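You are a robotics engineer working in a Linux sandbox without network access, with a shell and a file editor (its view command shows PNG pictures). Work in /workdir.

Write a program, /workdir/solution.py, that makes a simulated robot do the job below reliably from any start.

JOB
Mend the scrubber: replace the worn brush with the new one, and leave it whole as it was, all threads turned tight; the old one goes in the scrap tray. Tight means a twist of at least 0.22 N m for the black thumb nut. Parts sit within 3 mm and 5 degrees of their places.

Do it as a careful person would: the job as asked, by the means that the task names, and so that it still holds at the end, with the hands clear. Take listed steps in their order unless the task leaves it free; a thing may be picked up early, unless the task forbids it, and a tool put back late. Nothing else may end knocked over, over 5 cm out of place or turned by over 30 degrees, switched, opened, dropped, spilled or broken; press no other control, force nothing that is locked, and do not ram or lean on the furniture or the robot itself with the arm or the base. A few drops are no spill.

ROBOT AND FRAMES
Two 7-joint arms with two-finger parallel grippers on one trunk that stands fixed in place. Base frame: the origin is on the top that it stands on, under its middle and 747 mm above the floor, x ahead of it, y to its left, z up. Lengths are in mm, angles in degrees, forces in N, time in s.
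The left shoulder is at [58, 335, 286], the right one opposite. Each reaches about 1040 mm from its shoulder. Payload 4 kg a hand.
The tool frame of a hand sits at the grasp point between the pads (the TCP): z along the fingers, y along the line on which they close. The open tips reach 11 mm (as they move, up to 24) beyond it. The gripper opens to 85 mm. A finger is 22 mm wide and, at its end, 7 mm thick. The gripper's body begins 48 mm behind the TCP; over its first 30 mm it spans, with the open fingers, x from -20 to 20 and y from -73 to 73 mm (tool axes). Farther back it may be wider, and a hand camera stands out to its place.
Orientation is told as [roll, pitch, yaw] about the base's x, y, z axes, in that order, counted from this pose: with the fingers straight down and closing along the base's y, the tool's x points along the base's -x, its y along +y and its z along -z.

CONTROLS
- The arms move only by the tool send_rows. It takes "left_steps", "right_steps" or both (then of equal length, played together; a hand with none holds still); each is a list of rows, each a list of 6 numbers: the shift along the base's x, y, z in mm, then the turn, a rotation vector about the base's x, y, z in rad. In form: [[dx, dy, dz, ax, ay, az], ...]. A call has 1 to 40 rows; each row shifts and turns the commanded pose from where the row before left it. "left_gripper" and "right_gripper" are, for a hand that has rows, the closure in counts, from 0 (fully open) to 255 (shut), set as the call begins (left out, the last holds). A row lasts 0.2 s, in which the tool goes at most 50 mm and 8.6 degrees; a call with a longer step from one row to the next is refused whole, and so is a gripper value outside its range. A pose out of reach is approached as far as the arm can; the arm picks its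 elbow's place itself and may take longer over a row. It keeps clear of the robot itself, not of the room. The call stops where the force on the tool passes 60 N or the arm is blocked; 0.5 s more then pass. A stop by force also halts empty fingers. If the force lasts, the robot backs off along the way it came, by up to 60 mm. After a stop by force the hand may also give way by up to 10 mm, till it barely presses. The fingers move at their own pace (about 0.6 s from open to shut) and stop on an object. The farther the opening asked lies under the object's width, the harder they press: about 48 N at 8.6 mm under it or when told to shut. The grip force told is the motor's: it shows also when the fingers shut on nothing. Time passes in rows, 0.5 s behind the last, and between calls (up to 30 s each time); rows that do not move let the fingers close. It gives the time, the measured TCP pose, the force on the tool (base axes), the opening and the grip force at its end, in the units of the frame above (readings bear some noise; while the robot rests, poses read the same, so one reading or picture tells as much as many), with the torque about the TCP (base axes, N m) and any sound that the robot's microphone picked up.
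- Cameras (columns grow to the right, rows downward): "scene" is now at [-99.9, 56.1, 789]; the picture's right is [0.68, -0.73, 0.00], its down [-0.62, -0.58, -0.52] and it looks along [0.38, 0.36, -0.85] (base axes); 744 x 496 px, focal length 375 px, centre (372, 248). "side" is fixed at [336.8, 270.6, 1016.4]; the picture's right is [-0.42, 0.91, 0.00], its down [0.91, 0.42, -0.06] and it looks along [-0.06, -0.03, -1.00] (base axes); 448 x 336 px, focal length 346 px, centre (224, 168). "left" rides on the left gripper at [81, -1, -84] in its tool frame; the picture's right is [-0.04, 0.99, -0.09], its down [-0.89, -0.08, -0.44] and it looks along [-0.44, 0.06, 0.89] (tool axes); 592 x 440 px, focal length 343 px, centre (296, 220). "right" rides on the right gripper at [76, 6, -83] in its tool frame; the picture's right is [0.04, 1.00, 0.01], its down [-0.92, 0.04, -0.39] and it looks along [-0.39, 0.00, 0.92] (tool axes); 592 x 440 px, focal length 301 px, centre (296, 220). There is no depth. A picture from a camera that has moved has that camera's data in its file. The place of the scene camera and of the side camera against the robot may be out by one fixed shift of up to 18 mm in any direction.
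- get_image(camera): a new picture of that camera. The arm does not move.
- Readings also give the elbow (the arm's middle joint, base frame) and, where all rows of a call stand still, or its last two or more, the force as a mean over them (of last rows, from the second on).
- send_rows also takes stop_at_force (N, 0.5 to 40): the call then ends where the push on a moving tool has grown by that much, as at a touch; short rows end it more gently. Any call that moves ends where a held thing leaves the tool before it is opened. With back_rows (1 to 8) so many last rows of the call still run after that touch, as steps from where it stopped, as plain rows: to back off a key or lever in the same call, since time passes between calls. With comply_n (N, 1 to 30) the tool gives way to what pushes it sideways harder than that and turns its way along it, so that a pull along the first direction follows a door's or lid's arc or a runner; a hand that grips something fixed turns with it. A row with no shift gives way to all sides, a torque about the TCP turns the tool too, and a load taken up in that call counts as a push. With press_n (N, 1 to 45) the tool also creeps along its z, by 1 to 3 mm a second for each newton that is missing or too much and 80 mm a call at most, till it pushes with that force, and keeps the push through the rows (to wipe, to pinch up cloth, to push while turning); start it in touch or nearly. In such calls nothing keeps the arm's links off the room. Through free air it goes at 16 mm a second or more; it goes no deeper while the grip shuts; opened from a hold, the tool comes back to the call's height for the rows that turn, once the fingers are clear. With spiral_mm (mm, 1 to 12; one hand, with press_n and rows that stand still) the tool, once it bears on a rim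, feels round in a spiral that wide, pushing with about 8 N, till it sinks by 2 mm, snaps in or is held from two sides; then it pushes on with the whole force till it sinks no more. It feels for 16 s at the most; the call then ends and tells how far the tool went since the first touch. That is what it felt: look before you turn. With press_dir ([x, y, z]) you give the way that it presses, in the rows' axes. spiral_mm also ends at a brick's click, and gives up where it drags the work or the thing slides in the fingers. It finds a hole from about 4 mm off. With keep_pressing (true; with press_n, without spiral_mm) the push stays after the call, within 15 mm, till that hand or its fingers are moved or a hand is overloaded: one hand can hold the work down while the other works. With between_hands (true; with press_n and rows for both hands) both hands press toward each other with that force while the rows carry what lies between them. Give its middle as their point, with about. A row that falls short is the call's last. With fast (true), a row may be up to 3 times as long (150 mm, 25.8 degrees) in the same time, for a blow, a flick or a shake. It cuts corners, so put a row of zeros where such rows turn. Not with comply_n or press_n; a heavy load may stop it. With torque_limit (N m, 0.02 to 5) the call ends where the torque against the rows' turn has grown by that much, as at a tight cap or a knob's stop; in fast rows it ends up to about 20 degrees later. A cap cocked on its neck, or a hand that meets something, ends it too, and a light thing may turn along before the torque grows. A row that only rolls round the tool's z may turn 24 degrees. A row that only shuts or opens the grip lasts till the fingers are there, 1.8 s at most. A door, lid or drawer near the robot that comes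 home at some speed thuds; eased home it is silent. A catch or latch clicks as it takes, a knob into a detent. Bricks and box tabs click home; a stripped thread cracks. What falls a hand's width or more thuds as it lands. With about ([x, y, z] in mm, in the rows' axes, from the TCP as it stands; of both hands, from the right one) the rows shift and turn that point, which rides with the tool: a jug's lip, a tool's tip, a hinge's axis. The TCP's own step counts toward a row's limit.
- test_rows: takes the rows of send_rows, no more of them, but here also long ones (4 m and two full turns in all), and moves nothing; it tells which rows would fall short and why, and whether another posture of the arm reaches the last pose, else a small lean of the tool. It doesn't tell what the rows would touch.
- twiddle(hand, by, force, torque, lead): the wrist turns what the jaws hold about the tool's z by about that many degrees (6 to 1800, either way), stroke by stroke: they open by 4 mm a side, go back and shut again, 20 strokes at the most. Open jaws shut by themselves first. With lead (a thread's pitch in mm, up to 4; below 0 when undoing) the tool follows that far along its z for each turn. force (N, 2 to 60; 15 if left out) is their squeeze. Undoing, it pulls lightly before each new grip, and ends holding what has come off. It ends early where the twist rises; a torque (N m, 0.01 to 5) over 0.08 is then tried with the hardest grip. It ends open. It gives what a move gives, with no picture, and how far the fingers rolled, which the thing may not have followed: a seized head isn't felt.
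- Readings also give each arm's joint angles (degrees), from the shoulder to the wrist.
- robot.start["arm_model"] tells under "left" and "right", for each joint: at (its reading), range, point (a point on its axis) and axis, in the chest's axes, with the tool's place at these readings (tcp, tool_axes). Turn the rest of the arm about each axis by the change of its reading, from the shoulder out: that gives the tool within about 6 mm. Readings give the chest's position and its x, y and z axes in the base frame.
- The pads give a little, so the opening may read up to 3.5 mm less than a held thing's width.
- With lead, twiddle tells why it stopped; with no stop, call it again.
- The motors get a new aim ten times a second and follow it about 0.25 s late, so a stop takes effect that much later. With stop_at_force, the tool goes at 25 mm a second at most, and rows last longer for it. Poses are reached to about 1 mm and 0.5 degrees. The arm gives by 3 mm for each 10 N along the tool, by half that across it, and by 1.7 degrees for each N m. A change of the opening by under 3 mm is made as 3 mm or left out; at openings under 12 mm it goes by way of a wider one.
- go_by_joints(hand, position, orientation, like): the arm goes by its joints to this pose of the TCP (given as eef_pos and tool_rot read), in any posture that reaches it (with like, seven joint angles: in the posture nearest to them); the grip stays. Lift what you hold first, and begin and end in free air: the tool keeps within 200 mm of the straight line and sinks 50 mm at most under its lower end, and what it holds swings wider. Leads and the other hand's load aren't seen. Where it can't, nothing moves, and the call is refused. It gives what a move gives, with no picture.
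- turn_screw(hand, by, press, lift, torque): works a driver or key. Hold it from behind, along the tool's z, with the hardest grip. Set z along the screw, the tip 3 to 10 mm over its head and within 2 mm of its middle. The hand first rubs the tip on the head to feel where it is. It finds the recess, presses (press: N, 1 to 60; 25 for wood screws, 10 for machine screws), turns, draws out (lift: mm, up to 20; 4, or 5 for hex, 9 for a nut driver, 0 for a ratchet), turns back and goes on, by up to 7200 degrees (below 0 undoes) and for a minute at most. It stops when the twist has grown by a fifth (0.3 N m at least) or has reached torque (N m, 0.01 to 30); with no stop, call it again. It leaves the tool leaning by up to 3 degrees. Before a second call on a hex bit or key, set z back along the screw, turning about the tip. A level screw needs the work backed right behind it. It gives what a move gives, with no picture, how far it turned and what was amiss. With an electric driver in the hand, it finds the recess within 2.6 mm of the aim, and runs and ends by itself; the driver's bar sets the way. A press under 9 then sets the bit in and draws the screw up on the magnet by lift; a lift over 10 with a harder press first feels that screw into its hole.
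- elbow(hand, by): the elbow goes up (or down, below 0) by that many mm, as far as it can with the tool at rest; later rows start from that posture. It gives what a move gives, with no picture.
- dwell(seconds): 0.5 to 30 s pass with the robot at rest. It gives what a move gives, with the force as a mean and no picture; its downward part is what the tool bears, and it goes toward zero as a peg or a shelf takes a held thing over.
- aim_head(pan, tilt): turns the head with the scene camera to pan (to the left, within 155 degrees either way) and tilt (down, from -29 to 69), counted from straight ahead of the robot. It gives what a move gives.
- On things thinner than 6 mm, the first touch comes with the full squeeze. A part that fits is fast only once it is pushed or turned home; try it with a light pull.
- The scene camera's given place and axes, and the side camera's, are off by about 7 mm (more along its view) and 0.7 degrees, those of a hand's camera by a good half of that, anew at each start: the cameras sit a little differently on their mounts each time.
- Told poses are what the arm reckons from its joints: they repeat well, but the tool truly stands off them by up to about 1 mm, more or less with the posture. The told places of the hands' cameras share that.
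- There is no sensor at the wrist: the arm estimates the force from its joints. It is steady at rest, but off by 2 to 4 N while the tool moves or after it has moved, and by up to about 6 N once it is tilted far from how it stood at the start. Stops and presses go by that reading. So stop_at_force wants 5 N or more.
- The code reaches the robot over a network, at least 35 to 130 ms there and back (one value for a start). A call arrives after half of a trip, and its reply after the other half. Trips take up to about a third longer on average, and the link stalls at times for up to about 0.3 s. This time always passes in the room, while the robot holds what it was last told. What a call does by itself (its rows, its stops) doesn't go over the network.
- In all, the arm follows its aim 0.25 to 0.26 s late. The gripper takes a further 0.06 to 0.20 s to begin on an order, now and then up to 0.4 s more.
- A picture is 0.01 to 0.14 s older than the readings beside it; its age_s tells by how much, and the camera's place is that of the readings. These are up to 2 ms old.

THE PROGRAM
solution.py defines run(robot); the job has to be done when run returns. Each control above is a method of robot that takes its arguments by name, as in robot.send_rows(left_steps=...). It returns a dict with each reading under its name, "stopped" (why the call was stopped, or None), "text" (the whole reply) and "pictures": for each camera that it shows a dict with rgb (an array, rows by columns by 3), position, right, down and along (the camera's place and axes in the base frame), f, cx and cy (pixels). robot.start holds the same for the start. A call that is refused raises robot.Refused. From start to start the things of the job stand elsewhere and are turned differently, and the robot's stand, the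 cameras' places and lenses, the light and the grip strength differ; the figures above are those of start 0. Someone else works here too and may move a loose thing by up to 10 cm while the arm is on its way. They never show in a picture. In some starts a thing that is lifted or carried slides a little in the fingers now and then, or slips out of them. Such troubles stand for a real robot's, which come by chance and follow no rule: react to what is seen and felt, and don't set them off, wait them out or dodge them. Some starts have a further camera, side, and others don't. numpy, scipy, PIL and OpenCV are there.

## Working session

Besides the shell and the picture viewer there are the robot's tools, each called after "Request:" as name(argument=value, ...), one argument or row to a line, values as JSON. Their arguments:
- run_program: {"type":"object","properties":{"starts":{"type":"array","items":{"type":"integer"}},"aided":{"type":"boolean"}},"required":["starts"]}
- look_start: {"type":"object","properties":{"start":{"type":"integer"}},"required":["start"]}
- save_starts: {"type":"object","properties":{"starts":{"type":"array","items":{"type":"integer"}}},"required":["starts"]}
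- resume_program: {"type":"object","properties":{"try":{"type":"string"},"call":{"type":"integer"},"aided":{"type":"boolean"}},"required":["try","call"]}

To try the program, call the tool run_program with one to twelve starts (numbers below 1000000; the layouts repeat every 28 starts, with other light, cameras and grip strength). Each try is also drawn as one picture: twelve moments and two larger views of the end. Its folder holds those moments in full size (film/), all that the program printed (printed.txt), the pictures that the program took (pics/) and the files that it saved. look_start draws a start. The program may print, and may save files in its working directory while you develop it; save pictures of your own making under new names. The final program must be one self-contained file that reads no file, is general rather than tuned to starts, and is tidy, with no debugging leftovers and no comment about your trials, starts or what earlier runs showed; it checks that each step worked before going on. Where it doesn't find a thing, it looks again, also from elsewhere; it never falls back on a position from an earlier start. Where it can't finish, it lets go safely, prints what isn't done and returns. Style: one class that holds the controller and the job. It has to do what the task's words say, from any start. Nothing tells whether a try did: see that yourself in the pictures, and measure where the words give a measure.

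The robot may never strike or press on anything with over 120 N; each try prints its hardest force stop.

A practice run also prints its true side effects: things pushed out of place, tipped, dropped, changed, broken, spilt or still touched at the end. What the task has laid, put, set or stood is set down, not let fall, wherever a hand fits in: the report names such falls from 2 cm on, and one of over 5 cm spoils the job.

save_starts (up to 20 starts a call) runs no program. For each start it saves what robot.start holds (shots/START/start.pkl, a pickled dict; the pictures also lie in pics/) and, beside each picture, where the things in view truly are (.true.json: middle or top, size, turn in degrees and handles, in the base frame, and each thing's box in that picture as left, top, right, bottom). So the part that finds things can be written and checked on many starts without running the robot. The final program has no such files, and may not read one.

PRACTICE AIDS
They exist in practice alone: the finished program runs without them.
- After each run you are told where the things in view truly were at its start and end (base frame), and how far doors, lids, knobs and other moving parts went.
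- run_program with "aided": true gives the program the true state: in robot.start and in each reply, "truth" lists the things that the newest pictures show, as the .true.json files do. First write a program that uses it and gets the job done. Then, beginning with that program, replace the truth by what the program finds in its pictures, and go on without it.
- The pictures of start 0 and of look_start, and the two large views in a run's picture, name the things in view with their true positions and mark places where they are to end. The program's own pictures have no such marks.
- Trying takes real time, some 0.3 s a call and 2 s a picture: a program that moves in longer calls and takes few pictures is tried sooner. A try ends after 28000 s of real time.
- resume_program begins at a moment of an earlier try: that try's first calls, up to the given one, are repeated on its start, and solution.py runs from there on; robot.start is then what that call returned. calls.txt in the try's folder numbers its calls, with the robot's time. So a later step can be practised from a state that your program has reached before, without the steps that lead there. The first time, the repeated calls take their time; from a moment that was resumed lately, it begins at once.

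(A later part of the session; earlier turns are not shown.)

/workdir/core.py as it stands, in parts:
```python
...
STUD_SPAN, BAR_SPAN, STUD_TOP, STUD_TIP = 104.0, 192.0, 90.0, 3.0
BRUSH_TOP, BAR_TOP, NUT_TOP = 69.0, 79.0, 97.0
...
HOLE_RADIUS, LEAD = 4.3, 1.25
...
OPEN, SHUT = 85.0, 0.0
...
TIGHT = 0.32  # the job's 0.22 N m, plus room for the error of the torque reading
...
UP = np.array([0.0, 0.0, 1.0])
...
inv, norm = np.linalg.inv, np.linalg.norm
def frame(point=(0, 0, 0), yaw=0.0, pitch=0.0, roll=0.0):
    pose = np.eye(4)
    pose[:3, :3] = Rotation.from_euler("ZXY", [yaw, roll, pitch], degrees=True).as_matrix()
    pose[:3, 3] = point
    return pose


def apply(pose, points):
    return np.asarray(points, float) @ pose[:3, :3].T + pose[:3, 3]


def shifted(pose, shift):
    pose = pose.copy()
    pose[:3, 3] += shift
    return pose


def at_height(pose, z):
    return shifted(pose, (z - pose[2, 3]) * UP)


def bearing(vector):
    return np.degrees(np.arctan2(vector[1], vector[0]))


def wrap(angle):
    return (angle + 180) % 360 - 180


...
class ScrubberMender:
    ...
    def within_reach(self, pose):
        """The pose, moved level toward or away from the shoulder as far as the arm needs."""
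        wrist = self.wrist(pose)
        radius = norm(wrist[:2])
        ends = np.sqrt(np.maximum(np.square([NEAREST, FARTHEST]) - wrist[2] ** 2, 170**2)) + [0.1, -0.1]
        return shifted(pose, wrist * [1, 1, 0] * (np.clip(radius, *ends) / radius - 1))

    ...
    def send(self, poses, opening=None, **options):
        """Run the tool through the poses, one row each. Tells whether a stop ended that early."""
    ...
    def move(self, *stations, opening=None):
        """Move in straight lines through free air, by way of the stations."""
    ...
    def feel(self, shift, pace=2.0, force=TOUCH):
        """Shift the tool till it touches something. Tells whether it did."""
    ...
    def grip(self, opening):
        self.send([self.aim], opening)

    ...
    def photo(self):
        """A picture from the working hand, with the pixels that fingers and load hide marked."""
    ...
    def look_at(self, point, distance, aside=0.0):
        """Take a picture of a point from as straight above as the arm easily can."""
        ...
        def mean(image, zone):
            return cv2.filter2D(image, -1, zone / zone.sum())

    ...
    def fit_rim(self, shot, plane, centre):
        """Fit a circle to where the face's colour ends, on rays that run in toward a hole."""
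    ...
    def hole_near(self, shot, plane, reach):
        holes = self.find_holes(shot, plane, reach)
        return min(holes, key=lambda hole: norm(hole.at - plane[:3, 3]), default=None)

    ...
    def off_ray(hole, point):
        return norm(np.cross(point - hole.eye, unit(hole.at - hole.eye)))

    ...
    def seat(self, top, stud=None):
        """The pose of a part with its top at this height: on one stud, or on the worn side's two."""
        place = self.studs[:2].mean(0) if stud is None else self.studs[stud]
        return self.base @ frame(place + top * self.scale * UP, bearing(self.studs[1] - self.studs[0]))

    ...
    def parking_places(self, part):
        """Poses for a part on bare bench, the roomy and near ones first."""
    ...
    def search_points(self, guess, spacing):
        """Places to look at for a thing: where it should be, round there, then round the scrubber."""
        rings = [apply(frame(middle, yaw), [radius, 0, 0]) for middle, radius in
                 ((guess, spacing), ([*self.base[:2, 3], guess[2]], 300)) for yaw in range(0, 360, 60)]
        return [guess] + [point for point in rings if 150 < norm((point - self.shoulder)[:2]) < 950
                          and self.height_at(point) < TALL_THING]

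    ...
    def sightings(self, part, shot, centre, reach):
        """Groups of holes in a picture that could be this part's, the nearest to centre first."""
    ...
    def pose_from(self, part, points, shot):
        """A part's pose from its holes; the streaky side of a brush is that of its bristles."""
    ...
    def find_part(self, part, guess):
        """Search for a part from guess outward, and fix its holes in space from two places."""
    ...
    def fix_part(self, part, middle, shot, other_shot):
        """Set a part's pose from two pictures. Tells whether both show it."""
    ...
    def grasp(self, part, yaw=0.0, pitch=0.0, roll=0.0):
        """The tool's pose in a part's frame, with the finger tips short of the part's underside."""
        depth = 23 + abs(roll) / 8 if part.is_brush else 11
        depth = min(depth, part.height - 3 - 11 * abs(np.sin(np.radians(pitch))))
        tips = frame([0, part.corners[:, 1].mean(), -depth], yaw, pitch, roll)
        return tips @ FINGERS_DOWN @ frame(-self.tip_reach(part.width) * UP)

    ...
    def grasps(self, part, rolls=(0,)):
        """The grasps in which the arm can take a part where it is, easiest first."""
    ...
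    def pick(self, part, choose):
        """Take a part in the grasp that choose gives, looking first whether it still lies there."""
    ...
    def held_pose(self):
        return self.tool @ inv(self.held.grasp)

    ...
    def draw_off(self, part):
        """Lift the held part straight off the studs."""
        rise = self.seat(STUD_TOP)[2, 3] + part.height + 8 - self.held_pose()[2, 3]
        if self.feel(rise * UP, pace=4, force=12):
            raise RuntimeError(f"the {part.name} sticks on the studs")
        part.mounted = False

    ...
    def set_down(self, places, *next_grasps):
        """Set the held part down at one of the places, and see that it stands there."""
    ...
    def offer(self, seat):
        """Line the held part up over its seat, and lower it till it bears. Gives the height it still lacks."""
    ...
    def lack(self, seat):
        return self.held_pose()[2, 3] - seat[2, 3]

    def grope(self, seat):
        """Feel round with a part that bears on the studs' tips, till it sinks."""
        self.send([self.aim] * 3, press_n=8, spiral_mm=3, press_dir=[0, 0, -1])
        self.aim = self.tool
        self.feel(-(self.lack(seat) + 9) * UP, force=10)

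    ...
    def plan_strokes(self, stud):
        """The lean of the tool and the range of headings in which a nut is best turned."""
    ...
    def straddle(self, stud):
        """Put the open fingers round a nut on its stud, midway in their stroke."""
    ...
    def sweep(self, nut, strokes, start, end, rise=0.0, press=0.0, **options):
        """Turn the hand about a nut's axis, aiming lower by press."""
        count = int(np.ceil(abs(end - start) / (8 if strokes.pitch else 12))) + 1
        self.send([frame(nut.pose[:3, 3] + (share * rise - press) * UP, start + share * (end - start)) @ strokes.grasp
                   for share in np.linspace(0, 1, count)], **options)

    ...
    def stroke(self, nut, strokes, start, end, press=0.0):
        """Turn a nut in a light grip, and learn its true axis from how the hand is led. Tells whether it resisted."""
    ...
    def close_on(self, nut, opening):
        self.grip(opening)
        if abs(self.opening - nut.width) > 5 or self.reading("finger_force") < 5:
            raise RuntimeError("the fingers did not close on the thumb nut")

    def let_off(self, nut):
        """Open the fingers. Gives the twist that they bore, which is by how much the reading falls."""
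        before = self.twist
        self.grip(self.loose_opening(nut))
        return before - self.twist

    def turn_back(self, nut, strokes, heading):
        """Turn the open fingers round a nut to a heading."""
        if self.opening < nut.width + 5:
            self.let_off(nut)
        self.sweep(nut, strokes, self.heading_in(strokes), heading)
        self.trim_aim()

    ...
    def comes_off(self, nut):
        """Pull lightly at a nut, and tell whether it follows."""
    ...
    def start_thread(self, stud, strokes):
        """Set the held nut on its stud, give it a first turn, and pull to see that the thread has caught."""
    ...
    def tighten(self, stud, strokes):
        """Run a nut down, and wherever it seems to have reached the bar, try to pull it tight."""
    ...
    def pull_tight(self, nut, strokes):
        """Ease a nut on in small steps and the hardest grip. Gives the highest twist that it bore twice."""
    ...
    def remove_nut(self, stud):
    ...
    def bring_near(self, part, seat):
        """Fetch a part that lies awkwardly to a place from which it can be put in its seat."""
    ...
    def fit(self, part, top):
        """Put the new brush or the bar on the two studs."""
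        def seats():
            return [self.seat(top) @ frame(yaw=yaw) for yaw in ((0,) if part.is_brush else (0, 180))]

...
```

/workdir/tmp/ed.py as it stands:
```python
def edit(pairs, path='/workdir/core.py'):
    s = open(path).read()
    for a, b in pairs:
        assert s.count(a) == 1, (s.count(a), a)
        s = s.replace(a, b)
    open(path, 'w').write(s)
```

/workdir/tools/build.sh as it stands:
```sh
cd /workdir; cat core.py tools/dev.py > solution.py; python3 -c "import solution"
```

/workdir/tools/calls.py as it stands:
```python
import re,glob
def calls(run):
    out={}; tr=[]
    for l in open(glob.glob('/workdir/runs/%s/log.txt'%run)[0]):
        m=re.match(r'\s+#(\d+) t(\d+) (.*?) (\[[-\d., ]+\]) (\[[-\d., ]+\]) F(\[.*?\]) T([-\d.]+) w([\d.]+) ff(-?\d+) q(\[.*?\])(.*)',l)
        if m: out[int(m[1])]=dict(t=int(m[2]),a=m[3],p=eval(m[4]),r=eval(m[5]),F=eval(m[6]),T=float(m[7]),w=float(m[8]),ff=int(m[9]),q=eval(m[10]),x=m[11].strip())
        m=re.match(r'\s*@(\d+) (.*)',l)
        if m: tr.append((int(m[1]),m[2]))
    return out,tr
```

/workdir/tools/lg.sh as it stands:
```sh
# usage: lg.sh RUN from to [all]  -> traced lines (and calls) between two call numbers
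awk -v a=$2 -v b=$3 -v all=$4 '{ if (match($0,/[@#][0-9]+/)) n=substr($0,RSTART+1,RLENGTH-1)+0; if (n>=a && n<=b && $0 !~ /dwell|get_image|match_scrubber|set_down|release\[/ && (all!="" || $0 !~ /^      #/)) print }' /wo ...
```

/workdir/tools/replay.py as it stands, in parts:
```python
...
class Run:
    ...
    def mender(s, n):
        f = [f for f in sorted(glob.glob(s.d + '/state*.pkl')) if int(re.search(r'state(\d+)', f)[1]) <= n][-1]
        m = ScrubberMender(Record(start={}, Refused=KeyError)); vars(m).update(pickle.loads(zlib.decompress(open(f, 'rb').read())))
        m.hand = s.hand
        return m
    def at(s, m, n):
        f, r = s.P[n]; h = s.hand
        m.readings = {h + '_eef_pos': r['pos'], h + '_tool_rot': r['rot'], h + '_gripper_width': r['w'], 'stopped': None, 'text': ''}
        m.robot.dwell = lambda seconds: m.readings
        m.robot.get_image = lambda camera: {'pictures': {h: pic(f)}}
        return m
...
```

```bash
cd /workdir && for r in runs/01[0-6]_*; do for n in $(grep "slipped out\|does not sit" $r/log.txt 2>/dev/null| grep -o "^@[0-9]*" | tr -d @); do echo "== $(basename $r) $n"; W=150 sh tools/lg.sh $(basename $r) $((n-3)) $n 1 | sed 's/ q\[[-0-9,]*\]//' | grep -v "pick\[\|best_place"; done; done
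```

```text
== 010_start36 299
#296 t636 [2] [494.8,-248.3,47.0] [0.0,-0.3,119.8] F[-0.1,0.7,-2.4] T-0.09 w27.6 ff45 
#297 t641 [23] [285.5,-324.9,125.8] [0.0,0.1,-121.7] F[-1.8,0.8,-1.7] T0.12 w27.6 ff45 
@299 Mishap: the clamp bar does not sit in the fingers as it should.
== 010_start36 322
#319 t676 [2] [502.8,-232.9,46.6] [-0.1,0.1,119.9] F[-1.6,0.0,-2.2] T-0.03 w27.6 ff46 
#320 t681 [23] [285.6,-324.0,126.1] [-0.1,0.0,-121.7] F[0.6,-1.4,-1.2] T0.12 w27.6 ff46 
@322 Mishap: the clamp bar does not sit in the fingers as it should.
== 015_start32 270
#267 t506 [255,1] [286.7,-280.8,95.1] [-0.5,-7.9,-177.0] F[-1.5,-0.2,1.2] T-0.02 w28.1 ff90 
#268 t508 [12,8] [286.2,-280.4,126.1] [-0.5,-7.9,-177.0] F[-1.9,-1.2,-2.5] T-0.09 w28.1 ff91 
#269 t509 [2] [286.1,-280.9,150.5] [-0.5,-7.9,-177.0] F[-1.3,-1.1,-2.7] T-0.05 w28.1 ff91 
#270 t513 go_by_joints [359.2,-94.7,151.1] [-0.2,-7.1,138.8] F[-1.6,0.7,-2.2] T-0.19 w0.0 ff68 ['heard: thud','stopped: the h
@270 Mishap: the clamp bar slipped out of the fingers.
== 015_start32 391
#388 t709 go_by_joints [286.5,-294.5,181.6] [-0.2,-7.9,-176.8] F[-2.6,0.7,-4.9] T-0.05 w55.9 ff88 
#389 t710 [3] [286.4,-294.8,155.3] [0.2,-8.1,-177.0] F[-0.4,0.0,-3.0] T0.11 w55.9 ff88 
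@391 Mishap: the new brush does not sit in the fingers as it should.
== 015_start35 362
#359 t640 [6.0,7] [385.9,443.0,23.8] [-0.2,0.1,-139.8] F[-2.4,0.5,2.0] T0.01 w43.2 ff0 
#360 t641 [255,1] [386.2,442.9,25.3] [-0.2,-0.1,-139.8] F[-1.0,-1.6,4.0] T-0.01 w29.3 ff46 
@362 Mishap: the nut does not sit in the fingers as it should.
== 015_start35 393
#390 t682 [6.0,6] [386.1,443.5,24.7] [0.3,-0.2,-160.1] F[-0.4,0.0,2.3] T0.04 w43.9 ff0 
#391 t684 [255,1] [385.9,443.4,24.7] [0.3,-0.2,-160.1] F[-0.3,0.0,2.7] T0.05 w28.8 ff45 
@393 Mishap: the nut does not sit in the fingers as it should.
== 015_start35 420
#417 t719 [6.0,6] [385.8,443.3,24.6] [0.2,0.0,-139.9] F[-1.4,-0.5,0.2] T-0.01 w43.7 ff0 
#418 t720 [255,1] [385.8,443.3,24.7] [0.2,0.0,-139.9] F[-1.4,-0.6,0.4] T-0.02 w28.8 ff46 
@420 Mishap: the nut does not sit in the fingers as it should.
== 015_start35 447
#444 t759 [6.0,7] [386.6,443.3,24.6] [-0.1,-0.1,-160.3] F[-1.1,-0.7,0.0] T0.04 w43.7 ff0 
#445 t760 [255,1] [386.6,443.3,24.7] [-0.1,-0.1,-160.3] F[-1.3,-0.9,0.3] T0.05 w28.8 ff46 
@447 Mishap: the nut does not sit in the fingers as it should.
== 015_start70 472
#469 t846 [6.0,6] [451.7,-424.9,28.7] [0.0,-0.2,159.7] F[-0.5,-0.7,1.8] T0.14 w42.9 ff0 
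#470 t848 [255,1] [452.0,-425.2,29.0] [0.2,0.3,159.7] F[0.2,-0.7,1.3] T0.03 w28.5 ff53 
@472 Mishap: the nut does not sit in the fingers as it should.
== 016_start40 334
@332 see_held[3] ->  moved<-0.1 -0.0 0.0 y0.1>
#333 t597 [2] [486.6,-118.7,71.2] [0.1,-0.1,140.7] F[-0.2,-0.3,-1.1] T-0.11 w53.5 ff64 
#334 t599 [6] [486.4,-119.3,176.4] [0.2,0.2,140.7] F[0.5,-2.0,1.2] T0.03 w0.0 ff53 ['row 6: the held thing left the tool']
@334 Mishap: the new brush slipped out of the fingers.
== 016_start40 376
#373 t661 go_by_joints [535.8,-373.7,175.9] [0.0,-0.1,-128.2] F[-1.3,0.6,-1.3] T-0.02 w53.5 ff66 
#374 t662 [3] [535.3,-372.9,149.2] [0.0,-0.1,-128.3] F[-1.0,-0.9,-0.2] T0.05 w53.5 ff66 
@376 Mishap: the new brush does not sit in the fingers as it should.
== 016_start40 1124
#1121 t2070 go_by_joints [492.6,-406.4,149.2] [-0.1,0.0,170.0] F[0.0,-1.2,1.8] T-0.06 w30.0 ff66 
#1122 t2073 [14] [491.4,-406.6,121.9] [0.2,0.1,-90.2] F[-0.4,-0.2,2.0] T-0.06 w30.0 ff66 
@1124 Mishap: the nut does not sit in the fingers as it should.
== 016_start40 1245
#1242 t2261 go_by_joints [493.6,-406.9,149.1] [0.2,-0.1,169.8] F[-0.6,-0.5,1.8] T-0.11 w30.0 ff64 
#1243 t2264 [14] [491.6,-405.4,124.1] [-0.5,0.1,-89.9] F[0.0,-0.8,2.2] T0.06 w30.0 ff64 
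@1245 Mishap: the nut does not sit in the fingers as it should.
== 016_start41 489
#486 t908 [6.0,5] [447.4,-349.8,120.2] [-0.3,0.1,-83.0] F[-0.8,0.2,0.9] T0.2 w31.1 ff95 ['row 4']
@486 offer[<447.7 -349.9 109.0 y97.1>] -> -1.12 
#487 t910 [167,1] [447.4,-349.8,120.1] [-0.3,0.1,-83.0] F[-1.0,0.1,1.2] T0.18 w31.4 ff24 
#488 t911 [0.36,18] [447.4,-349.7,120.0] [-0.2,-0.1,-99.6] F[1.3,-1.2,0.4] T0.11 w31.4 ff24 ['row 4: TQ']
@488 Mishap: the arm did not get there (row 4: TQ).
#489 t913 [3] [447.3,-349.3,157.5] [-0.2,-0.2,-99.6] F[-0.3,1.1,-0.7] T-0.15 w28.1 ff0 ['row 3: the held thing left the too
@489 Mishap while letting go: the nut slipped out of the fingers.
== 016_start44 366
#363 t671 [255,1] [340.1,476.6,44.6] [-0.1,-0.2,-160.0] F[0.3,-1.4,-2.3] T-0.14 w49.6 ff57 
@365 see_held[3] ->  moved<-0.4 0.1 0.0 y0.0>
#366 t674 [2] [341.6,476.8,69.5] [0.1,0.2,-159.9] F[-0.5,-0.4,2.6] T-0.15 w0.0 ff48 ['row 2: the held thing left the tool']
@366 Mishap: the new brush slipped out of the fingers.
== 016_start52 252
#249 t456 [2] [460.1,410.4,109.9] [0.2,-0.1,137.9] F[-1.5,1.4,3.2] T0.03 w40.5 ff0 
#250 t458 [6.0,6] [459.9,410.2,91.4] [0.3,-0.1,137.9] F[-1.5,1.1,1.7] T0.16 w40.5 ff0 
#251 t459 [255,1] [459.8,410.2,92.7] [0.3,-0.1,137.9] F[-0.5,1.3,1.9] T0.12 w26.5 ff89 
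#252 t461 [12,8] [460.2,410.2,115.9] [0.2,-0.1,137.9] F[-0.1,0.3,1.3] T0.09 w0.0 ff61 ['row 7: the held thing left the tool']
@252 Mishap: the clamp bar slipped out of the fingers.
== 016_start54 361
#358 t671 [255,1] [404.9,520.2,19.3] [-0.1,-0.1,160.1] F[-2.2,-0.9,0.7] T0.16 w23.9 ff65 
@360 see_held[3] ->  moved<0.2 -0.1 0.0 y-0.1>
#361 t674 [2] [405.3,520.5,39.8] [-0.1,0.0,160.1] F[-1.6,0.7,1.3] T-0.04 w0.0 ff52 ['row 2: the held thing left the tool']
@361 Mishap: the clamp bar slipped out of the fingers.
```

```bash
cd /workdir && grep "find_part\|measure_scr" runs/016_start52/log.txt | cut -c1-170; cat > tmp/t2.py <<'E'
import sys,glob,re; sys.path.insert(0,'/workdir/tools')
from calls import calls
for d in sorted(glob.glob('/workdir/runs/01[56]_*')):
    run=d.split('/')[-1]; C,tr=calls(run); F=[];T=[]
    for n,t in tr:
        if t.startswith('comes_off'):
            k=n
            while not C[k]['a'].startswith('[255'): k-=1
            lags=[round(p-(C[k+1+i]['p'][2]-C[k]['p'][2]),1) for i,p in enumerate((2.5,5)) if k+1+i<=n-('False' in t)]
            (T if 'True' in t else F).append(lags)
    print(run[2:],'held: 1st',min([f[0] for f in F] or [9]),'2nd',sorted(f[1] for f in F if len(f)>1)[:4],'n',len(F),'| free max',sorted(max(t) for t in T)[-3:])
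E
python3 tmp/t2.py; W=170 sh tools/lg.sh 016_start70 652 673 1 | sed 's/ q\[[-0-9,]*\]//' | grep -v "go_by\|best_pl\|plan_s"; W=170 sh tools/lg.sh 016_start59 403 409 1 | sed 's/ q\[[-0-9,]*\]//'
```

```text
  @47 measure_scrubber[] ->  base<525.3 483.2 -5.1 y-41.8 t0.0> s1.0191
  @79 find_part[new brush,[669.61 712.21  61.98]] ->  new brush<670.0 712.2 62.8 y-153.5 t0.0>
5_start32 held: 1st 2.4 2nd [] n 5 | free max [0.3, 0.7]
5_start35 held: 1st 2.4 2nd [] n 6 | free max [0.2, 0.6, 0.8]
5_start48 held: 1st 2.4 2nd [] n 7 | free max [0.3, 0.8]
5_start56 held: 1st 2.4 2nd [] n 10 | free max [-0.1, 0.2]
5_start70 held: 1st 2.3 2nd [] n 7 | free max [0.4, 0.8]
5_start89 held: 1st 2.4 2nd [] n 10 | free max [0.4, 0.7]
6_start30 held: 1st 2.4 2nd [] n 7 | free max [0.1, 0.3]
6_start37 held: 1st 2.4 2nd [] n 18 | free max [-0.4, 0.4, 0.5]
6_start38 held: 1st 2.4 2nd [] n 8 | free max [0.1, 0.6, 0.7]
6_start39 held: 1st 2.5 2nd [] n 7 | free max [0.3, 0.3, 0.6]
6_start40 held: 1st 2.4 2nd [] n 26 | free max [0.5, 0.6, 0.7]
6_start41 held: 1st 2.4 2nd [] n 5 | free max [0.2, 0.2, 0.3]
6_start44 held: 1st 2.4 2nd [] n 13 | free max [0.4, 0.7, 0.7]
6_start52 held: 1st 2.4 2nd [] n 8 | free max [-0.1, 0.4]
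6_start54 held: 1st 1.9 2nd [] n 14 | free max [0.2, 0.3, 0.6]
6_start55 held: 1st 2.4 2nd [] n 20 | free max [0.4, 0.5, 0.5]
6_start59 held: 1st 2.4 2nd [] n 38 | free max [0.5, 0.6, 0.7]
6_start70 held: 1st 2.2 2nd [] n 15 | free max [0.3, 0.4, 0.6]
#652 t1205 [6.0,8] [583.4,-382.9,29.4] [0.1,0.0,-160.2] F[0.0,-0.6,2.2] T0.03 w28.5 ff51 ['row 4']
#653 t1206 [127,1] [583.4,-382.9,29.3] [0.1,0.0,-160.2] F[0.0,-0.6,1.8] T0.06 w43.2 ff0 
#654 t1208 [3] [582.8,-382.4,64.5] [0.1,0.0,-160.2] F[-0.9,0.2,-1.1] T-0.18 w43.2 ff0 
#655 t1209 [0,2] [583.0,-382.4,99.6] [-0.2,0.1,-160.2] F[0.5,0.4,0.3] T-0.17 w85.2 ff0 
@657 see_part[nut<583.4 -382.9 16.2 y19.8>,15] -> True nut<583.4 -382.6 16.2 y19.8>
#658 t1212 [2] [583.1,-382.2,127.4] [-0.2,0.1,-160.2] F[-1.1,-0.5,0.4] T-0.04 w85.2 ff0 
@662 track_scrubber[] ->  base<562.3 -544.1 -0.9 y-125.0> s0.9533
@665 track_scrubber[] ->  base<562.4 -544.2 -0.9 y-124.9> s0.9533
#668 t1227 [0,2] [583.0,-383.2,98.3] [-0.3,-0.2,-160.4] F[-1.8,-0.8,0.8] T-0.02 w85.2 ff0 
@670 see_part[nut<583.4 -382.6 16.2 y19.8>,8] -> True nut<583.5 -382.3 16.2 y19.8>
#671 t1229 [127,3] [583.4,-382.2,46.7] [-0.2,0.0,-160.4] F[-1.3,-0.9,1.8] T-0.06 w43.2 ff0 
#672 t1231 [6.0,6] [582.9,-382.5,28.9] [-0.2,0.0,-160.4] F[-1.3,-0.4,1.8] T0.08 w42.9 ff0 
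#673 t1232 [255,1] [582.9,-382.6,29.1] [-0.2,0.0,-160.4] F[-1.2,-0.4,1.8] T0.07 w0.0 ff43 
@673 Mishap: the fingers did not close on the nut.
#403 t769 [0,3] [522.6,-414.8,95.9] [0.0,0.0,139.9] F[1.6,0.3,1.8] T0.01 w85.3 ff0 
@405 see_part[clamp bar<522.5 -414.6 10.2 y-40.1>,8] -> True clamp bar<522.5 -414.8 10.2 y-40.1>
#406 t772 [129,3] [522.2,-415.6,44.0] [0.0,-0.3,140.0] F[0.5,0.8,1.3] T-0.05 w42.3 ff0 
#407 t773 [2] [522.9,-414.8,44.0] [0.0,-0.3,140.0] F[0.8,0.8,1.0] T0.03 w42.3 ff0 
#408 t775 [6.0,6] [522.8,-415.6,31.4] [0.0,-0.4,140.0] F[1.7,1.2,3.5] T-0.05 w42.3 ff0 ['row 6']
#409 t776 [6.0,2] [522.8,-415.6,31.3] [0.0,-0.3,140.0] F[1.6,1.6,2.4] T0.01 w42.3 ff0 ['row 2']
@409 Mishap: the fingers met something at the clamp bar.
```

```bash
cd /workdir && W=170 sh tools/lg.sh 016_start70 674 712 | grep "part\|pick" | head -4; W=170 sh tools/lg.sh 016_start59 410 450 | grep "part\|pick" | head -4;  W=170 sh tools/lg.sh 016_start40 335 377 | grep "part\|pick\|held"; W=170 sh tools/lg.sh 015_start32 270 300 | grep "part\|pick\|held"; python3 tools/replay.py 016_start40 3 400 376 1124 1245; grep -c "False" runs/01[56]*/log.txt | head -0; for r in runs/01[56]*; do echo -n "$(basename $r | cut -c10-):$(grep 'see_part' $r/log.txt | grep -c False) "; done
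```

```text
@686 see_part[nut<583.5 -382.3 16.2 y19.8>,8] -> False nut<583.5 -382.3 16.2 y19.8>
@699 find_part[nut<583.5 -382.3 16.2 y19.8>,[ 583.53 -382.25   16.24]] ->  nut<601.5 -307.8 15.0 y0.0>
@704 see_part[nut<601.5 -307.8 15.0 y0.0>,8] -> True nut<601.4 -307.0 15.0 y0.0>
@710 pick[nut<583.5 -382.3 16.2 y19.8>,.] ->  nut<601.4 -307.0 15.0 y0.0> grasp<-0.2 -0.9 12.9 y-100.0>
@422 see_part[clamp bar<522.5 -414.8 10.2 y-40.1>,8] -> False clamp bar<522.5 -414.8 10.2 y-40.1>
@436 find_part[clamp bar<522.5 -414.8 10.2 y-40.1>,[ 522.52 -414.75   10.25]] ->  clamp bar<472.7 -335.9 10.0 y140.6>
@441 see_part[clamp bar<472.7 -335.9 10.0 y140.6>,8] -> True clamp bar<472.8 -335.9 10.3 y140.6>
@447 pick[clamp bar<522.5 -414.8 10.2 y-40.1>,.] ->  clamp bar<472.8 -335.9 10.3 y140.6> grasp<-2.9 0.3 17.5 y179.8 t8.0>
@348 see_part[new brush<495.3 -109.2 52.9 y140.8 t0.3>,8] -> False new brush<495.3 -109.2 52.9 y140.8 t0.3>
@358 find_part[new brush<495.3 -109.2 52.9 y140.8 t0.3>,[ 495.28 -109.15   52.92]] ->  new brush<488.9 -103.7 52.9 y143.4>
@362 see_part[new brush<488.9 -103.7 52.9 y143.4>,8] -> True new brush<488.9 -103.6 53.3 y143.4>
@369 see_held[3] ->  moved<0.0 0.0 -0.0 y0.3>
@370 pick[new brush<495.3 -109.2 52.9 y140.8 t0.3>,.] ->  new brush<488.9 -103.6 53.3 y143.4> grasp<0.3 13.4 -2.7 y179.7>
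@286 see_part[clamp bar<356.2 -92.0 3.7 y138.8 t0.9>,8] -> False clamp bar<356.2 -92.0 3.7 y138.8 t0.9>
@299 find_part[clamp bar<356.2 -92.0 3.7 y138.8 t0.9>,[356.2  -91.99   3.69]] ->  clamp bar<400.4 -17.5 4.1 y157.2>
32:1 35:0 48:0 56:0 70:1 89:0 30:0 37:0 38:0 39:0 40:1 41:3 44:1 52:0 54:1 55:0 59:1 70:1 
```

View /workdir/tmp/m1.png

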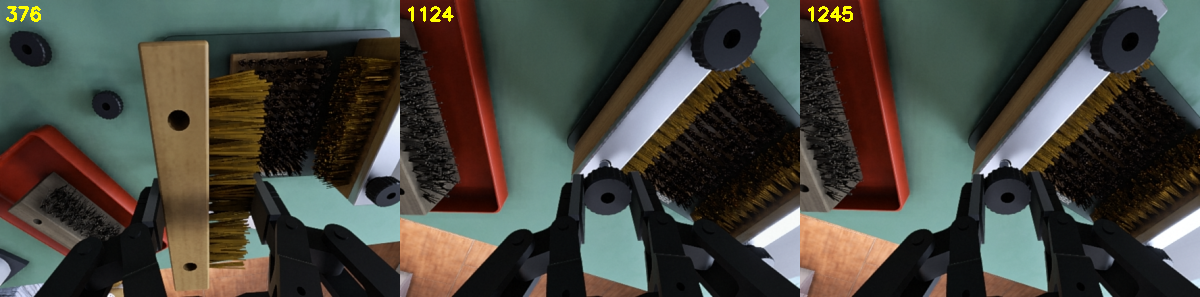

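```bash
cd /workdir && W=190 sh tools/lg.sh 016_start40 1100 1124 | grep "pick\|held"; W=190 sh tools/lg.sh 016_start40 1225 1245 | grep "pick\|held"; cat > tmp/t3.py <<'E'
import sys; sys.path.insert(0,'/workdir/tools')
from replay import *
r=Run('016_start40')
for n in sorted(r.P):
    if not(1112<n<1125 or 1232<n<1246 or 366<n<377): continue
    m=r.mender(n); r.at(m,n)
    if m.opening>60: continue
    part=m.new if n<400 else m.nuts[1]
    part.grasp=m.grasp(part,180 if n<400 else 0); m.held=part
    shot=m.photo(); pose=m.held_pose()
    for hole in part.holes:
        h=m.hole_near(shot,pose@frame(hole),12)
        f=m.fit_rim(shot,pose@frame(hole),np.zeros(3))
        print(n,h and (apply(inv(pose),h.at)-hole,round(h.size,2),round(h.roundness,2)),'| fit',apply(inv(pose),f.at)-hole,round(f.size,2),round(f.roundness,2))
E
python3 tmp/t3.py
```

```text
@1117 see_held[3] ->  moved<-0.1 -0.0 0.0 y0.0>
@1118 pick[nut<457.0 -204.8 11.5 y-0.2>,.] ->  nut<456.8 -204.8 11.5 y-0.2> grasp<0.1 0.0 11.9 y20.0>
@1239 see_held[3] ->  moved<-1.4 -0.0 0.0 y0.0>
@1240 pick[nut<469.1 -289.9 11.5 y40.0>,.] ->  nut<469.3 -289.6 11.5 y40.0> grasp<1.4 0.0 12.9 y0.0>
369 (array([-0.21, -0.27,  0.  ]), np.float64(1.08), np.float64(1.0)) | fit [-0.21 -0.27  0.  ] 1.08 1.0
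369 (array([0.08, 0.29, 0.  ]), np.float64(1.1), np.float64(1.0)) | fit [0.08 0.29 0.  ] 1.1 1.0
376 (array([-1.2 ,  0.09, -0.  ]), np.float64(1.05), np.float64(0.96)) | fit [-1.2   0.09 -0.  ] 1.05 0.96
376 (array([-3.91,  0.25,  0.  ]), np.float64(1.04), np.float64(1.0)) | fit [-3.91  0.26 -0.  ] 1.04 1.0
1117 (array([-0.63, -0.06,  0.  ]), np.float64(1.01), np.float64(1.0)) | fit [-0.63 -0.06  0.  ] 1.01 1.0
1124 (array([-3.07,  0.01, -0.  ]), np.float64(1.01), np.float64(1.0)) | fit [-3.07  0.    0.  ] 1.01 1.0
1239 (array([-1.09, -0.  ,  0.  ]), np.float64(1.0), np.float64(1.0)) | fit [-1.09 -0.    0.  ] 1.0 1.0
1245 (array([-3.12, -0.17,  0.  ]), np.float64(0.99), np.float64(1.0)) | fit [-3.12 -0.17  0.  ] 0.99 1.0
```

```bash
cd /workdir && cat > tmp/t4.py <<'E'
import sys,glob,re; sys.path.insert(0,'/workdir/tools')
from calls import calls
from replay import Run,wrap,NUT_TOP
for d in sorted(glob.glob('/workdir/runs/016_*')):
    run=d.split('/')[-1]; C,tr=calls(run); m=Run(run).mender(100)
    z0=[n.pose[2,3]-m.seat(NUT_TOP,0)[2,3] for n in m.nuts[:2]]
    def turned(a,b,sign):
        t=0
        for n in range(a,b+1):
            if n in C and n-1 in C and C[n]['ff']>5 and C[n-1]['ff']>5 and abs(C[n]['p'][2]-C[n-1]['p'][2])<3 and not C[n]['a'].startswith('go'):
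                x=wrap(C[n]['r'][2]-C[n-1]['r'][2])*sign
                t+=x+360 if x<-20 else x
        return t*1.25/360
    prev=[n for n,t in tr if t.startswith('Done: find the new')][0]; out=[]
    U=[n for n,t in tr if t.startswith('unscrew')][:2]; D=[n for n,t in tr if t.startswith('Done: take off the first')]
    out.append('un %.1f+%.1f=%.1f %.1f+%.1f=%.1f'%(z0[0],turned(prev,U[0],1),z0[0]+turned(prev,U[0],1),z0[1],turned(D[0],U[1],1),z0[1]+turned(D[0],U[1],1)))
    last=None
    for n,t in tr:
        if t.startswith('offer'): off=n; lack=float(t.split('-> ')[1])
        if t.startswith('start_thread'): last=(off,t[13],lack)
        if t.startswith(('Mishap','Done')) and last:
            x=turned(last[0],n,-1)
            if x>5: out.append('n%s %.1f(%.1f)'%(last[1],x,last[2]+8*m.scale))
            last=None
    print(run[9:],'s%.2f'%m.scale,' '.join(out[:6]))
E
python3 tmp/t4.py
```

```text
30 s1.06 un 0.0+7.4=7.4 -0.1+7.6=7.5 n0 7.7(7.3) n1 7.4(7.1)
37 s0.98 un 0.2+8.7=8.9 1.1+7.7=8.9 n0 8.4(8.4)
38 s1.01 un 1.7+5.0=6.6 0.0+6.3=6.3 n0 6.5(6.5) n0 6.7(6.2)
39 s1.08 un 0.0+7.0=7.0 1.6+5.5=7.0 n0 7.0(7.5) n1 6.7(7.0) n1 7.0(7.3)
40 s1.03 un -0.0+6.7=6.7 1.1+5.6=6.8 n0 6.3(6.9) n0 6.8(6.9) n0 6.7(6.9) n0 7.0(5.9) n1 6.8(6.5)
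41 s1.06 un -0.1+7.8=7.7 1.6+6.0=7.6
44 s0.96 un 0.6+8.1=8.8 1.8+6.3=8.2 n0 8.1(7.7)
52 s1.02 un 1.3+7.0=8.3 1.7+6.3=8.1
54 s0.93 un 2.2+5.0=7.1 0.1+7.0=7.1 n0 7.0(6.3) n0 7.7(6.6)
55 s0.93 un 1.4+5.0=6.4 -0.0+7.0=7.0 n0 6.4(4.7) n0 7.0(5.3) n1 6.5(5.9) n1 6.4(5.9) n1 6.4(5.7)
59 s1.08 un 3.4+7.0=10.5 1.2+9.1=10.4 n0 9.1(10.0) n0 9.3(10.0) n0 9.0(9.9) n0 9.1(9.8) n1 9.8(9.9)
70 s0.95 un -0.0+7.0=7.0 1.2+5.6=6.8 n0 7.1(6.1) n1 6.9(10.5) n1 6.9(4.9) n1 6.9(6.4)
```

```bash
cd /workdir
cat > tmp/e24.py <<'E'
from ed import edit
edit([
('''TIGHT = 0.32  # the job's 0.22 N m, plus room for the error of the torque reading
LIGHT_GRIP = 2.5  #''','''TIGHT = 0.22
LIGHT_GRIP = 2.8  #'''),
('self.relief = self.tray = self.held = None','self.relief = self.tray = self.held = self.lost = None'),
('''        self.nuts = [self.part("thumb nut", 30, 30, 18, frame(nut)) for nut in nuts]
        self.bar = self.part("clamp bar", 164, 26, 10, self.seat(BAR_TOP))
        self.worn = self.part("worn brush", 164, 40, 58, self.seat(BRUSH_TOP))
        self.new = self.part("new brush", 164, 52, 58, None)
''','''        self.nuts = [self.part("thumb nut", (30, 30, 18), NUT_TOP, frame(nut)) for nut in nuts]
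        self.bar = self.part("clamp bar", (164, 26, 10), BAR_TOP, self.seat(BAR_TOP))
        self.worn = self.part("worn brush", (164, 40, 58), BRUSH_TOP, self.seat(BRUSH_TOP))
        self.new = self.part("new brush", (164, 52, 58), BRUSH_TOP, None)
'''),
('''    def part(self, name, length, width, height, pose):
        is_nut''','''    def part(self, name, size, top, pose):
        """A part of this size, whose top stands at this height when it is in its seat."""
        length, width, height = size
        is_nut'''),
('is_brush=height > width,\n','is_brush=height > width, top=top,\n'),
('''    def track_scrubber(self):''','''    def over_studs(self, part, pose):
        """Whether at this pose each of a part's holes is in line with a stud of the worn side."""
        offsets = apply(inv(self.base) @ pose, part.holes)[:, None] - self.studs[:2]
        return bool((norm(offsets[..., :2], axis=2).min(1) < 5).all())

    def track_scrubber(self):'''),
# find_part
('''        for point in self.search_points(guess, 130):
            wide = self.look_at(point, 280)
            for group in self.sightings(part, wide, point, 180)[:3]:
                middle = np.mean([hole.at for hole in group], 0)
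                shots = [self.look_at(middle, 200, aside) for aside in (-0.2, 0.2)] + [wide]
                if any(self.fix_part(part, middle, *pair) for pair in combinations(shots, 2)):
                    return
        raise RuntimeError(f"the {part.name} was not found")
''','''        if not any(self.spot_part(part, point) for point in self.search_points(guess, 130)):
            raise RuntimeError(f"the {part.name} was not found")

    def spot_part(self, part, point):
        """Look for a part round a point, low and high, and then closely from two places. Tells whether it is there."""
        wide, tried = self.look_at(point, 280), []
        for level in sorted((self.bench + part.height, self.seat(NUT_TOP)[2, 3]), key=lambda z: abs(z - point[2])):
            for group in self.sightings(part, wide, np.append(point[:2], level), 180)[:3]:
                if all(self.off_ray(group[0], hole.at) > 10 for hole in tried):
                    tried += group
                    middle = np.mean([hole.at for hole in group], 0)
                    shots = [self.look_at(middle, 200, aside) for aside in (-0.2, 0.2)] + [wide]
                    if any(self.fix_part(part, middle, *pair) for pair in combinations(shots, 2)):
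                        return True
        return False
'''),
('"""Search for a part from guess outward, and fix its holes in space from two places."""','"""Search for a part from guess outward."""'),
('''                pose = self.pose_from(part, points, shot)
                part.pose = pose if abs(pose[2, 0]) > 0.03 else frame(pose[:3, 3], bearing(pose[:3, 0]))
                return True
''','''                pose = self.pose_from(part, points, shot)
                mounted = self.over_studs(part, pose)
                studs_show = mounted and pose[2, 3] < self.seat(STUD_TOP + 3)[2, 3]
                if studs_show and part.is_nut:
                    continue
                if studs_show or abs(pose[2, 0]) < 0.03:
                    pose = frame(pose[:3, 3], bearing(pose[:3, 0]))
                part.pose, part.mounted = at_height(pose, self.seat(part.top)[2, 3]) if studs_show else pose, mounted
                return True
'''),
('''            part.pose, self.held = at_height(self.held_pose(), self.bench + part.height), None
            raise RuntimeError(f"the {part.name} slipped out of the fingers")
''','''            part.pose, self.held, self.lost = self.held_pose(), None, part
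            raise RuntimeError(f"the {part.name} slipped out of the fingers")

    def find_lost(self):
        """Find the part that has slipped; the studs may hide the holes of one that has slid down them."""
        part, pose = self.lost, self.lost.pose
        fell_on_studs = self.over_studs(part, pose) and not part.is_nut
        guess = np.append(pose[:2, 3], self.seat(part.top)[2, 3] if fell_on_studs else self.bench + part.height)
        if not fell_on_studs:
            self.find_part(part, guess)
        elif not self.spot_part(part, guess):
            part.pose, part.mounted = frame(guess, bearing(pose[:3, 0])), True
        self.lost = None
'''),
('''        if self.offer(seat) > self.seat(STUD_TOP)[2, 3] + part.height - seat[2, 3] - 4:
            self.grope(seat)
''','''        self.offer(seat)
        for _ in range(3):
            if self.lack(seat) > 3:
                self.grope(seat)
'''),
('"""Feel round with a part that bears on the studs\' tips, till it sinks."""','"""Feel round with a part that catches on the studs, till it sinks."""'),
('''    def stroke(self, nut, strokes, start, end, press=0.0):''','''    def stroke(self, nut, strokes, start, end, press=0.0, limit=0.36):'''),
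('''        before = self.tool @ inv(strokes.grasp)
        self.sweep(nut, strokes, start, end, LEAD * (end - start) / 360, press, torque_limit=TIGHT + 0.04)
''','''        before, opening = self.tool @ inv(strokes.grasp), self.opening
        self.sweep(nut, strokes, start, end, LEAD * (end - start) / 360, press, torque_limit=limit)
'''),
('''        return bool(self.readings["stopped"])
''','''        return bool(self.readings["stopped"]) or abs(self.opening - opening) > 0.2
'''),
('pull - 1.7:','pull - 1.35:'),
('''            nut.pose, strokes.grasp = frame(self.held_pose()[:3, 3], start), nut.grasp
            self.stroke(nut, strokes, start, end, press=1.5)
            if not self.comes_off(nut):
                nut.mounted, self.held = True, None
                return
''','''            nut.pose, nut.mounted, strokes.grasp = frame(self.held_pose()[:3, 3], start), True, nut.grasp
            self.stroke(nut, strokes, start, end, press=1.5)
            nut.mounted = not self.comes_off(nut)
            if nut.mounted:
                self.held = None
                return
'''),
('''        for _ in range(int(14 * 360 / (start - end))):
            if (resisted or nut.pose[2, 3] < home + 0.8) and self.pull_tight(nut, strokes) > TIGHT - 0.04:
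                return self.move(self.within_reach(shifted(self.aim, 35 * UP)))
            self.turn_back(nut, strokes, start)
            resisted = self.stroke(nut, strokes, start, end, press=0.5)
            resisted |= abs(self.let_off(nut)) > 0.12
''','''        for _ in range(int(10 * 360 / (start - end)) + 25):
            near = nut.pose[2, 3] < home + 1.2
            if (resisted or near) and self.pull_tight(nut, strokes):
                return self.move(self.within_reach(shifted(self.aim, 35 * UP)))
            self.turn_back(nut, strokes, start)
            if near:
                resisted = self.stroke(nut, strokes, start, max(end, start - 100), press=0.5, limit=TIGHT)
            else:
                resisted = self.stroke(nut, strokes, start, max(end, start - 100) if resisted else end, press=0.5)
            resisted |= abs(self.let_off(nut)) > TIGHT / 2
'''),
('''        """Ease a nut on in small steps and the hardest grip. Gives the highest twist that it bore twice."""
        start = np.mean(strokes.ends) + 10
        self.turn_back(nut, strokes, start)
        unloaded, twists = self.twist, np.array([self.twist])
        self.close_on(nut, SHUT)
        for step in range(1, 13):
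            self.send([frame(nut.pose[:3, 3], start - 1.5 * step) @ strokes.grasp] * 2)
            twists = np.append(twists, self.twist)
            second, highest = np.sort(abs(twists - unloaded))[-2:]
            if second > TIGHT or step > 4 and highest < TIGHT / 2:
                break
        self.let_off(nut)
        return np.sort(abs(twists - (unloaded + self.twist) / 2))[-2]
''','''        """Ease a nut on in the hardest grip till it has twice borne the twist asked for, then a little further.

        Tells whether it did; a nut that still runs freely is let go early.
        """
        start = np.mean(strokes.ends) + 15
        self.turn_back(nut, strokes, start)
        unloaded, twists = self.twist, np.empty(0)
        self.close_on(nut, SHUT)
        for heading in start - np.arange(2, 36, 2):
            self.send([frame(nut.pose[:3, 3], heading) @ strokes.grasp] * 2)
            twists = np.append(twists, self.twist)
            if (abs(twists - unloaded) > TIGHT).sum() >= 2:
                self.sweep(nut, strokes, heading, heading - 8)
                self.let_off(nut)
                return (abs(twists - (unloaded + self.twist) / 2) > 0.85 * TIGHT).sum() >= 2
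            if len(twists) >= 6 and abs(twists[-6:] - unloaded).max() < 0.7 * TIGHT:
                break
        self.let_off(nut)
        return False
'''),
('''    def fit(self, part, top):''','''    def fit(self, part):'''),
('return [self.seat(top) @ frame(yaw=yaw)','return [self.seat(part.top) @ frame(yaw=yaw)'),
('self.bring_near(part, self.seat(top))','self.bring_near(part, seats()[0])'),
('self.fit(self.new, BRUSH_TOP)','self.fit(self.new)'),
('self.fit(self.bar, BAR_TOP)','self.fit(self.bar)'),
('''        if nut.mounted:
            self.remove_nut(stud)
        self.track_scrubber()
        strokes = self.plan_strokes(stud)
        self.pick(nut, lambda: next((grasp for grasp in self.grasps(nut) if grasp.pitch == strokes.pitch), None))
        nut.grasp = frame(yaw=-bearing(nut.grasp[:3, 0])) @ nut.grasp
        self.start_thread(stud, strokes)
        self.tighten(stud, strokes)
        self.find_part(nut, nut.pose[:3, 3])
        if abs(nut.pose[2, 3] - self.seat(NUT_TOP, stud)[2, 3]) > 3.5:
            raise RuntimeError("a thumb nut jams above the bar")
''','''        self.track_scrubber()
        if nut.mounted:
            strokes = self.straddle(stud)
            if self.comes_off(nut):
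                self.held, nut.grasp = nut, strokes.grasp
                self.draw_off(nut)
        else:
            strokes = self.plan_strokes(stud)
            self.pick(nut, lambda: next((grasp for grasp in self.grasps(nut) if grasp.pitch == strokes.pitch), None))
            nut.grasp = frame(yaw=-bearing(nut.grasp[:3, 0])) @ nut.grasp
        if self.held:
            self.start_thread(stud, strokes)
        self.tighten(stud, strokes)
        self.track_scrubber()
        self.find_part(nut, nut.pose[:3, 3])
        if abs(nut.pose[2, 3] - self.seat(NUT_TOP, stud)[2, 3]) > 3.5:
            self.remove_nut(stud)
            raise RuntimeError("a thumb nut jammed above the bar")
'''),
('''        if self.held and not self.held.mounted:
            self.set_down(self.parking_places(self.held))
        else:
''','''        if self.held and not self.held.mounted:
            if self.over_studs(self.held, self.held_pose()):
                self.draw_off(self.held)
            self.set_down(self.parking_places(self.held))
        else:
'''),
('''        if self.feel(rise * UP, pace=4, force=12):''','''        if rise > 1 and self.feel(rise * UP, pace=4, force=12):'''),
('''            try:
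                step(*arguments)
                return True
''','''            try:
                if self.lost:
                    self.find_lost()
                step(*arguments)
                return True
'''),
])
E
cd tmp && python3 e24.py && cd .. && sh tools/build.sh && W=170 sh tools/lg.sh 016_start52 324 330 1 | sed 's/ q\[[-0-9,]*\]//'; grep -n "clear" runs/016_start52/*.txt | grep -v "^runs/016_start52/log" | head -3 | cut -c1-300
```

```text
#324 t594 [6.0,7] [464.5,414.1,40.8] [-0.6,0.0,138.0] F[2.1,2.5,1.6] T0.07 w41.2 ff1 ['row 3']
#325 t595 [6.0,7] [464.8,413.6,37.1] [-0.8,0.2,138.1] F[2.0,1.5,2.7] T0.15 w41.2 ff2 ['row 4']
#326 t596 [6.0,6] [464.9,413.5,36.1] [-0.9,0.1,138.2] F[1.0,1.6,2.0] T0.07 w41.6 ff3 ['row 3']
#327 t598 [6.0,6] [464.8,413.4,35.8] [-0.7,0.0,138.1] F[-0.2,2.9,3.2] T0.08 w41.6 ff5 ['row 3']
@327 Mishap: the fingers met something at the clamp bar.
#328 t599 [88,1] [462.4,412.4,36.8] [-0.7,0.0,138.1] F[-1.5,0.6,1.5] T0.05 w55.7 ff0 
#329 t600 [3] [462.7,412.6,87.1] [-0.7,0.0,138.1] F[-0.4,-0.1,0.2] T0.0 w55.7 ff0 
@329 let_go[] ->  
@329 Not done: take off the clamp bar; put the worn brush in the tray; fit the new brush; fit the clamp bar; fit and tighten the first nut; fit and tighten the second nut
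```

```bash
cd /workdir && cat > tmp/e25.py <<'E'
from ed import edit
edit([
('''            self.move(self.within_reach(shifted(self.aim, 50 * UP)))

    def attempt''','''            self.move(self.within_reach(at_height(self.aim, max(self.aim[2, 3], self.seat(NUT_TOP)[2, 3]) + 45)))

    def attempt'''),
])
E
grep -n "self.seat(NUT_TOP)" core.py | head -3; cat > tmp/e25.py <<'E'
from ed import edit
edit([
('''            self.move(self.within_reach(shifted(self.aim, 50 * UP)))

    def attempt''','''            self.move(self.within_reach(at_height(self.aim, max(self.aim[2, 3], self.bench + NUT_TOP) + 50)))

    def attempt'''),
])
E
cd tmp && python3 e25.py && cd .. && sh tools/build.sh
```

```text
778:        for level in sorted((self.bench + part.height, self.seat(NUT_TOP)[2, 3]), key=lambda z: abs(z - point[2])):
```

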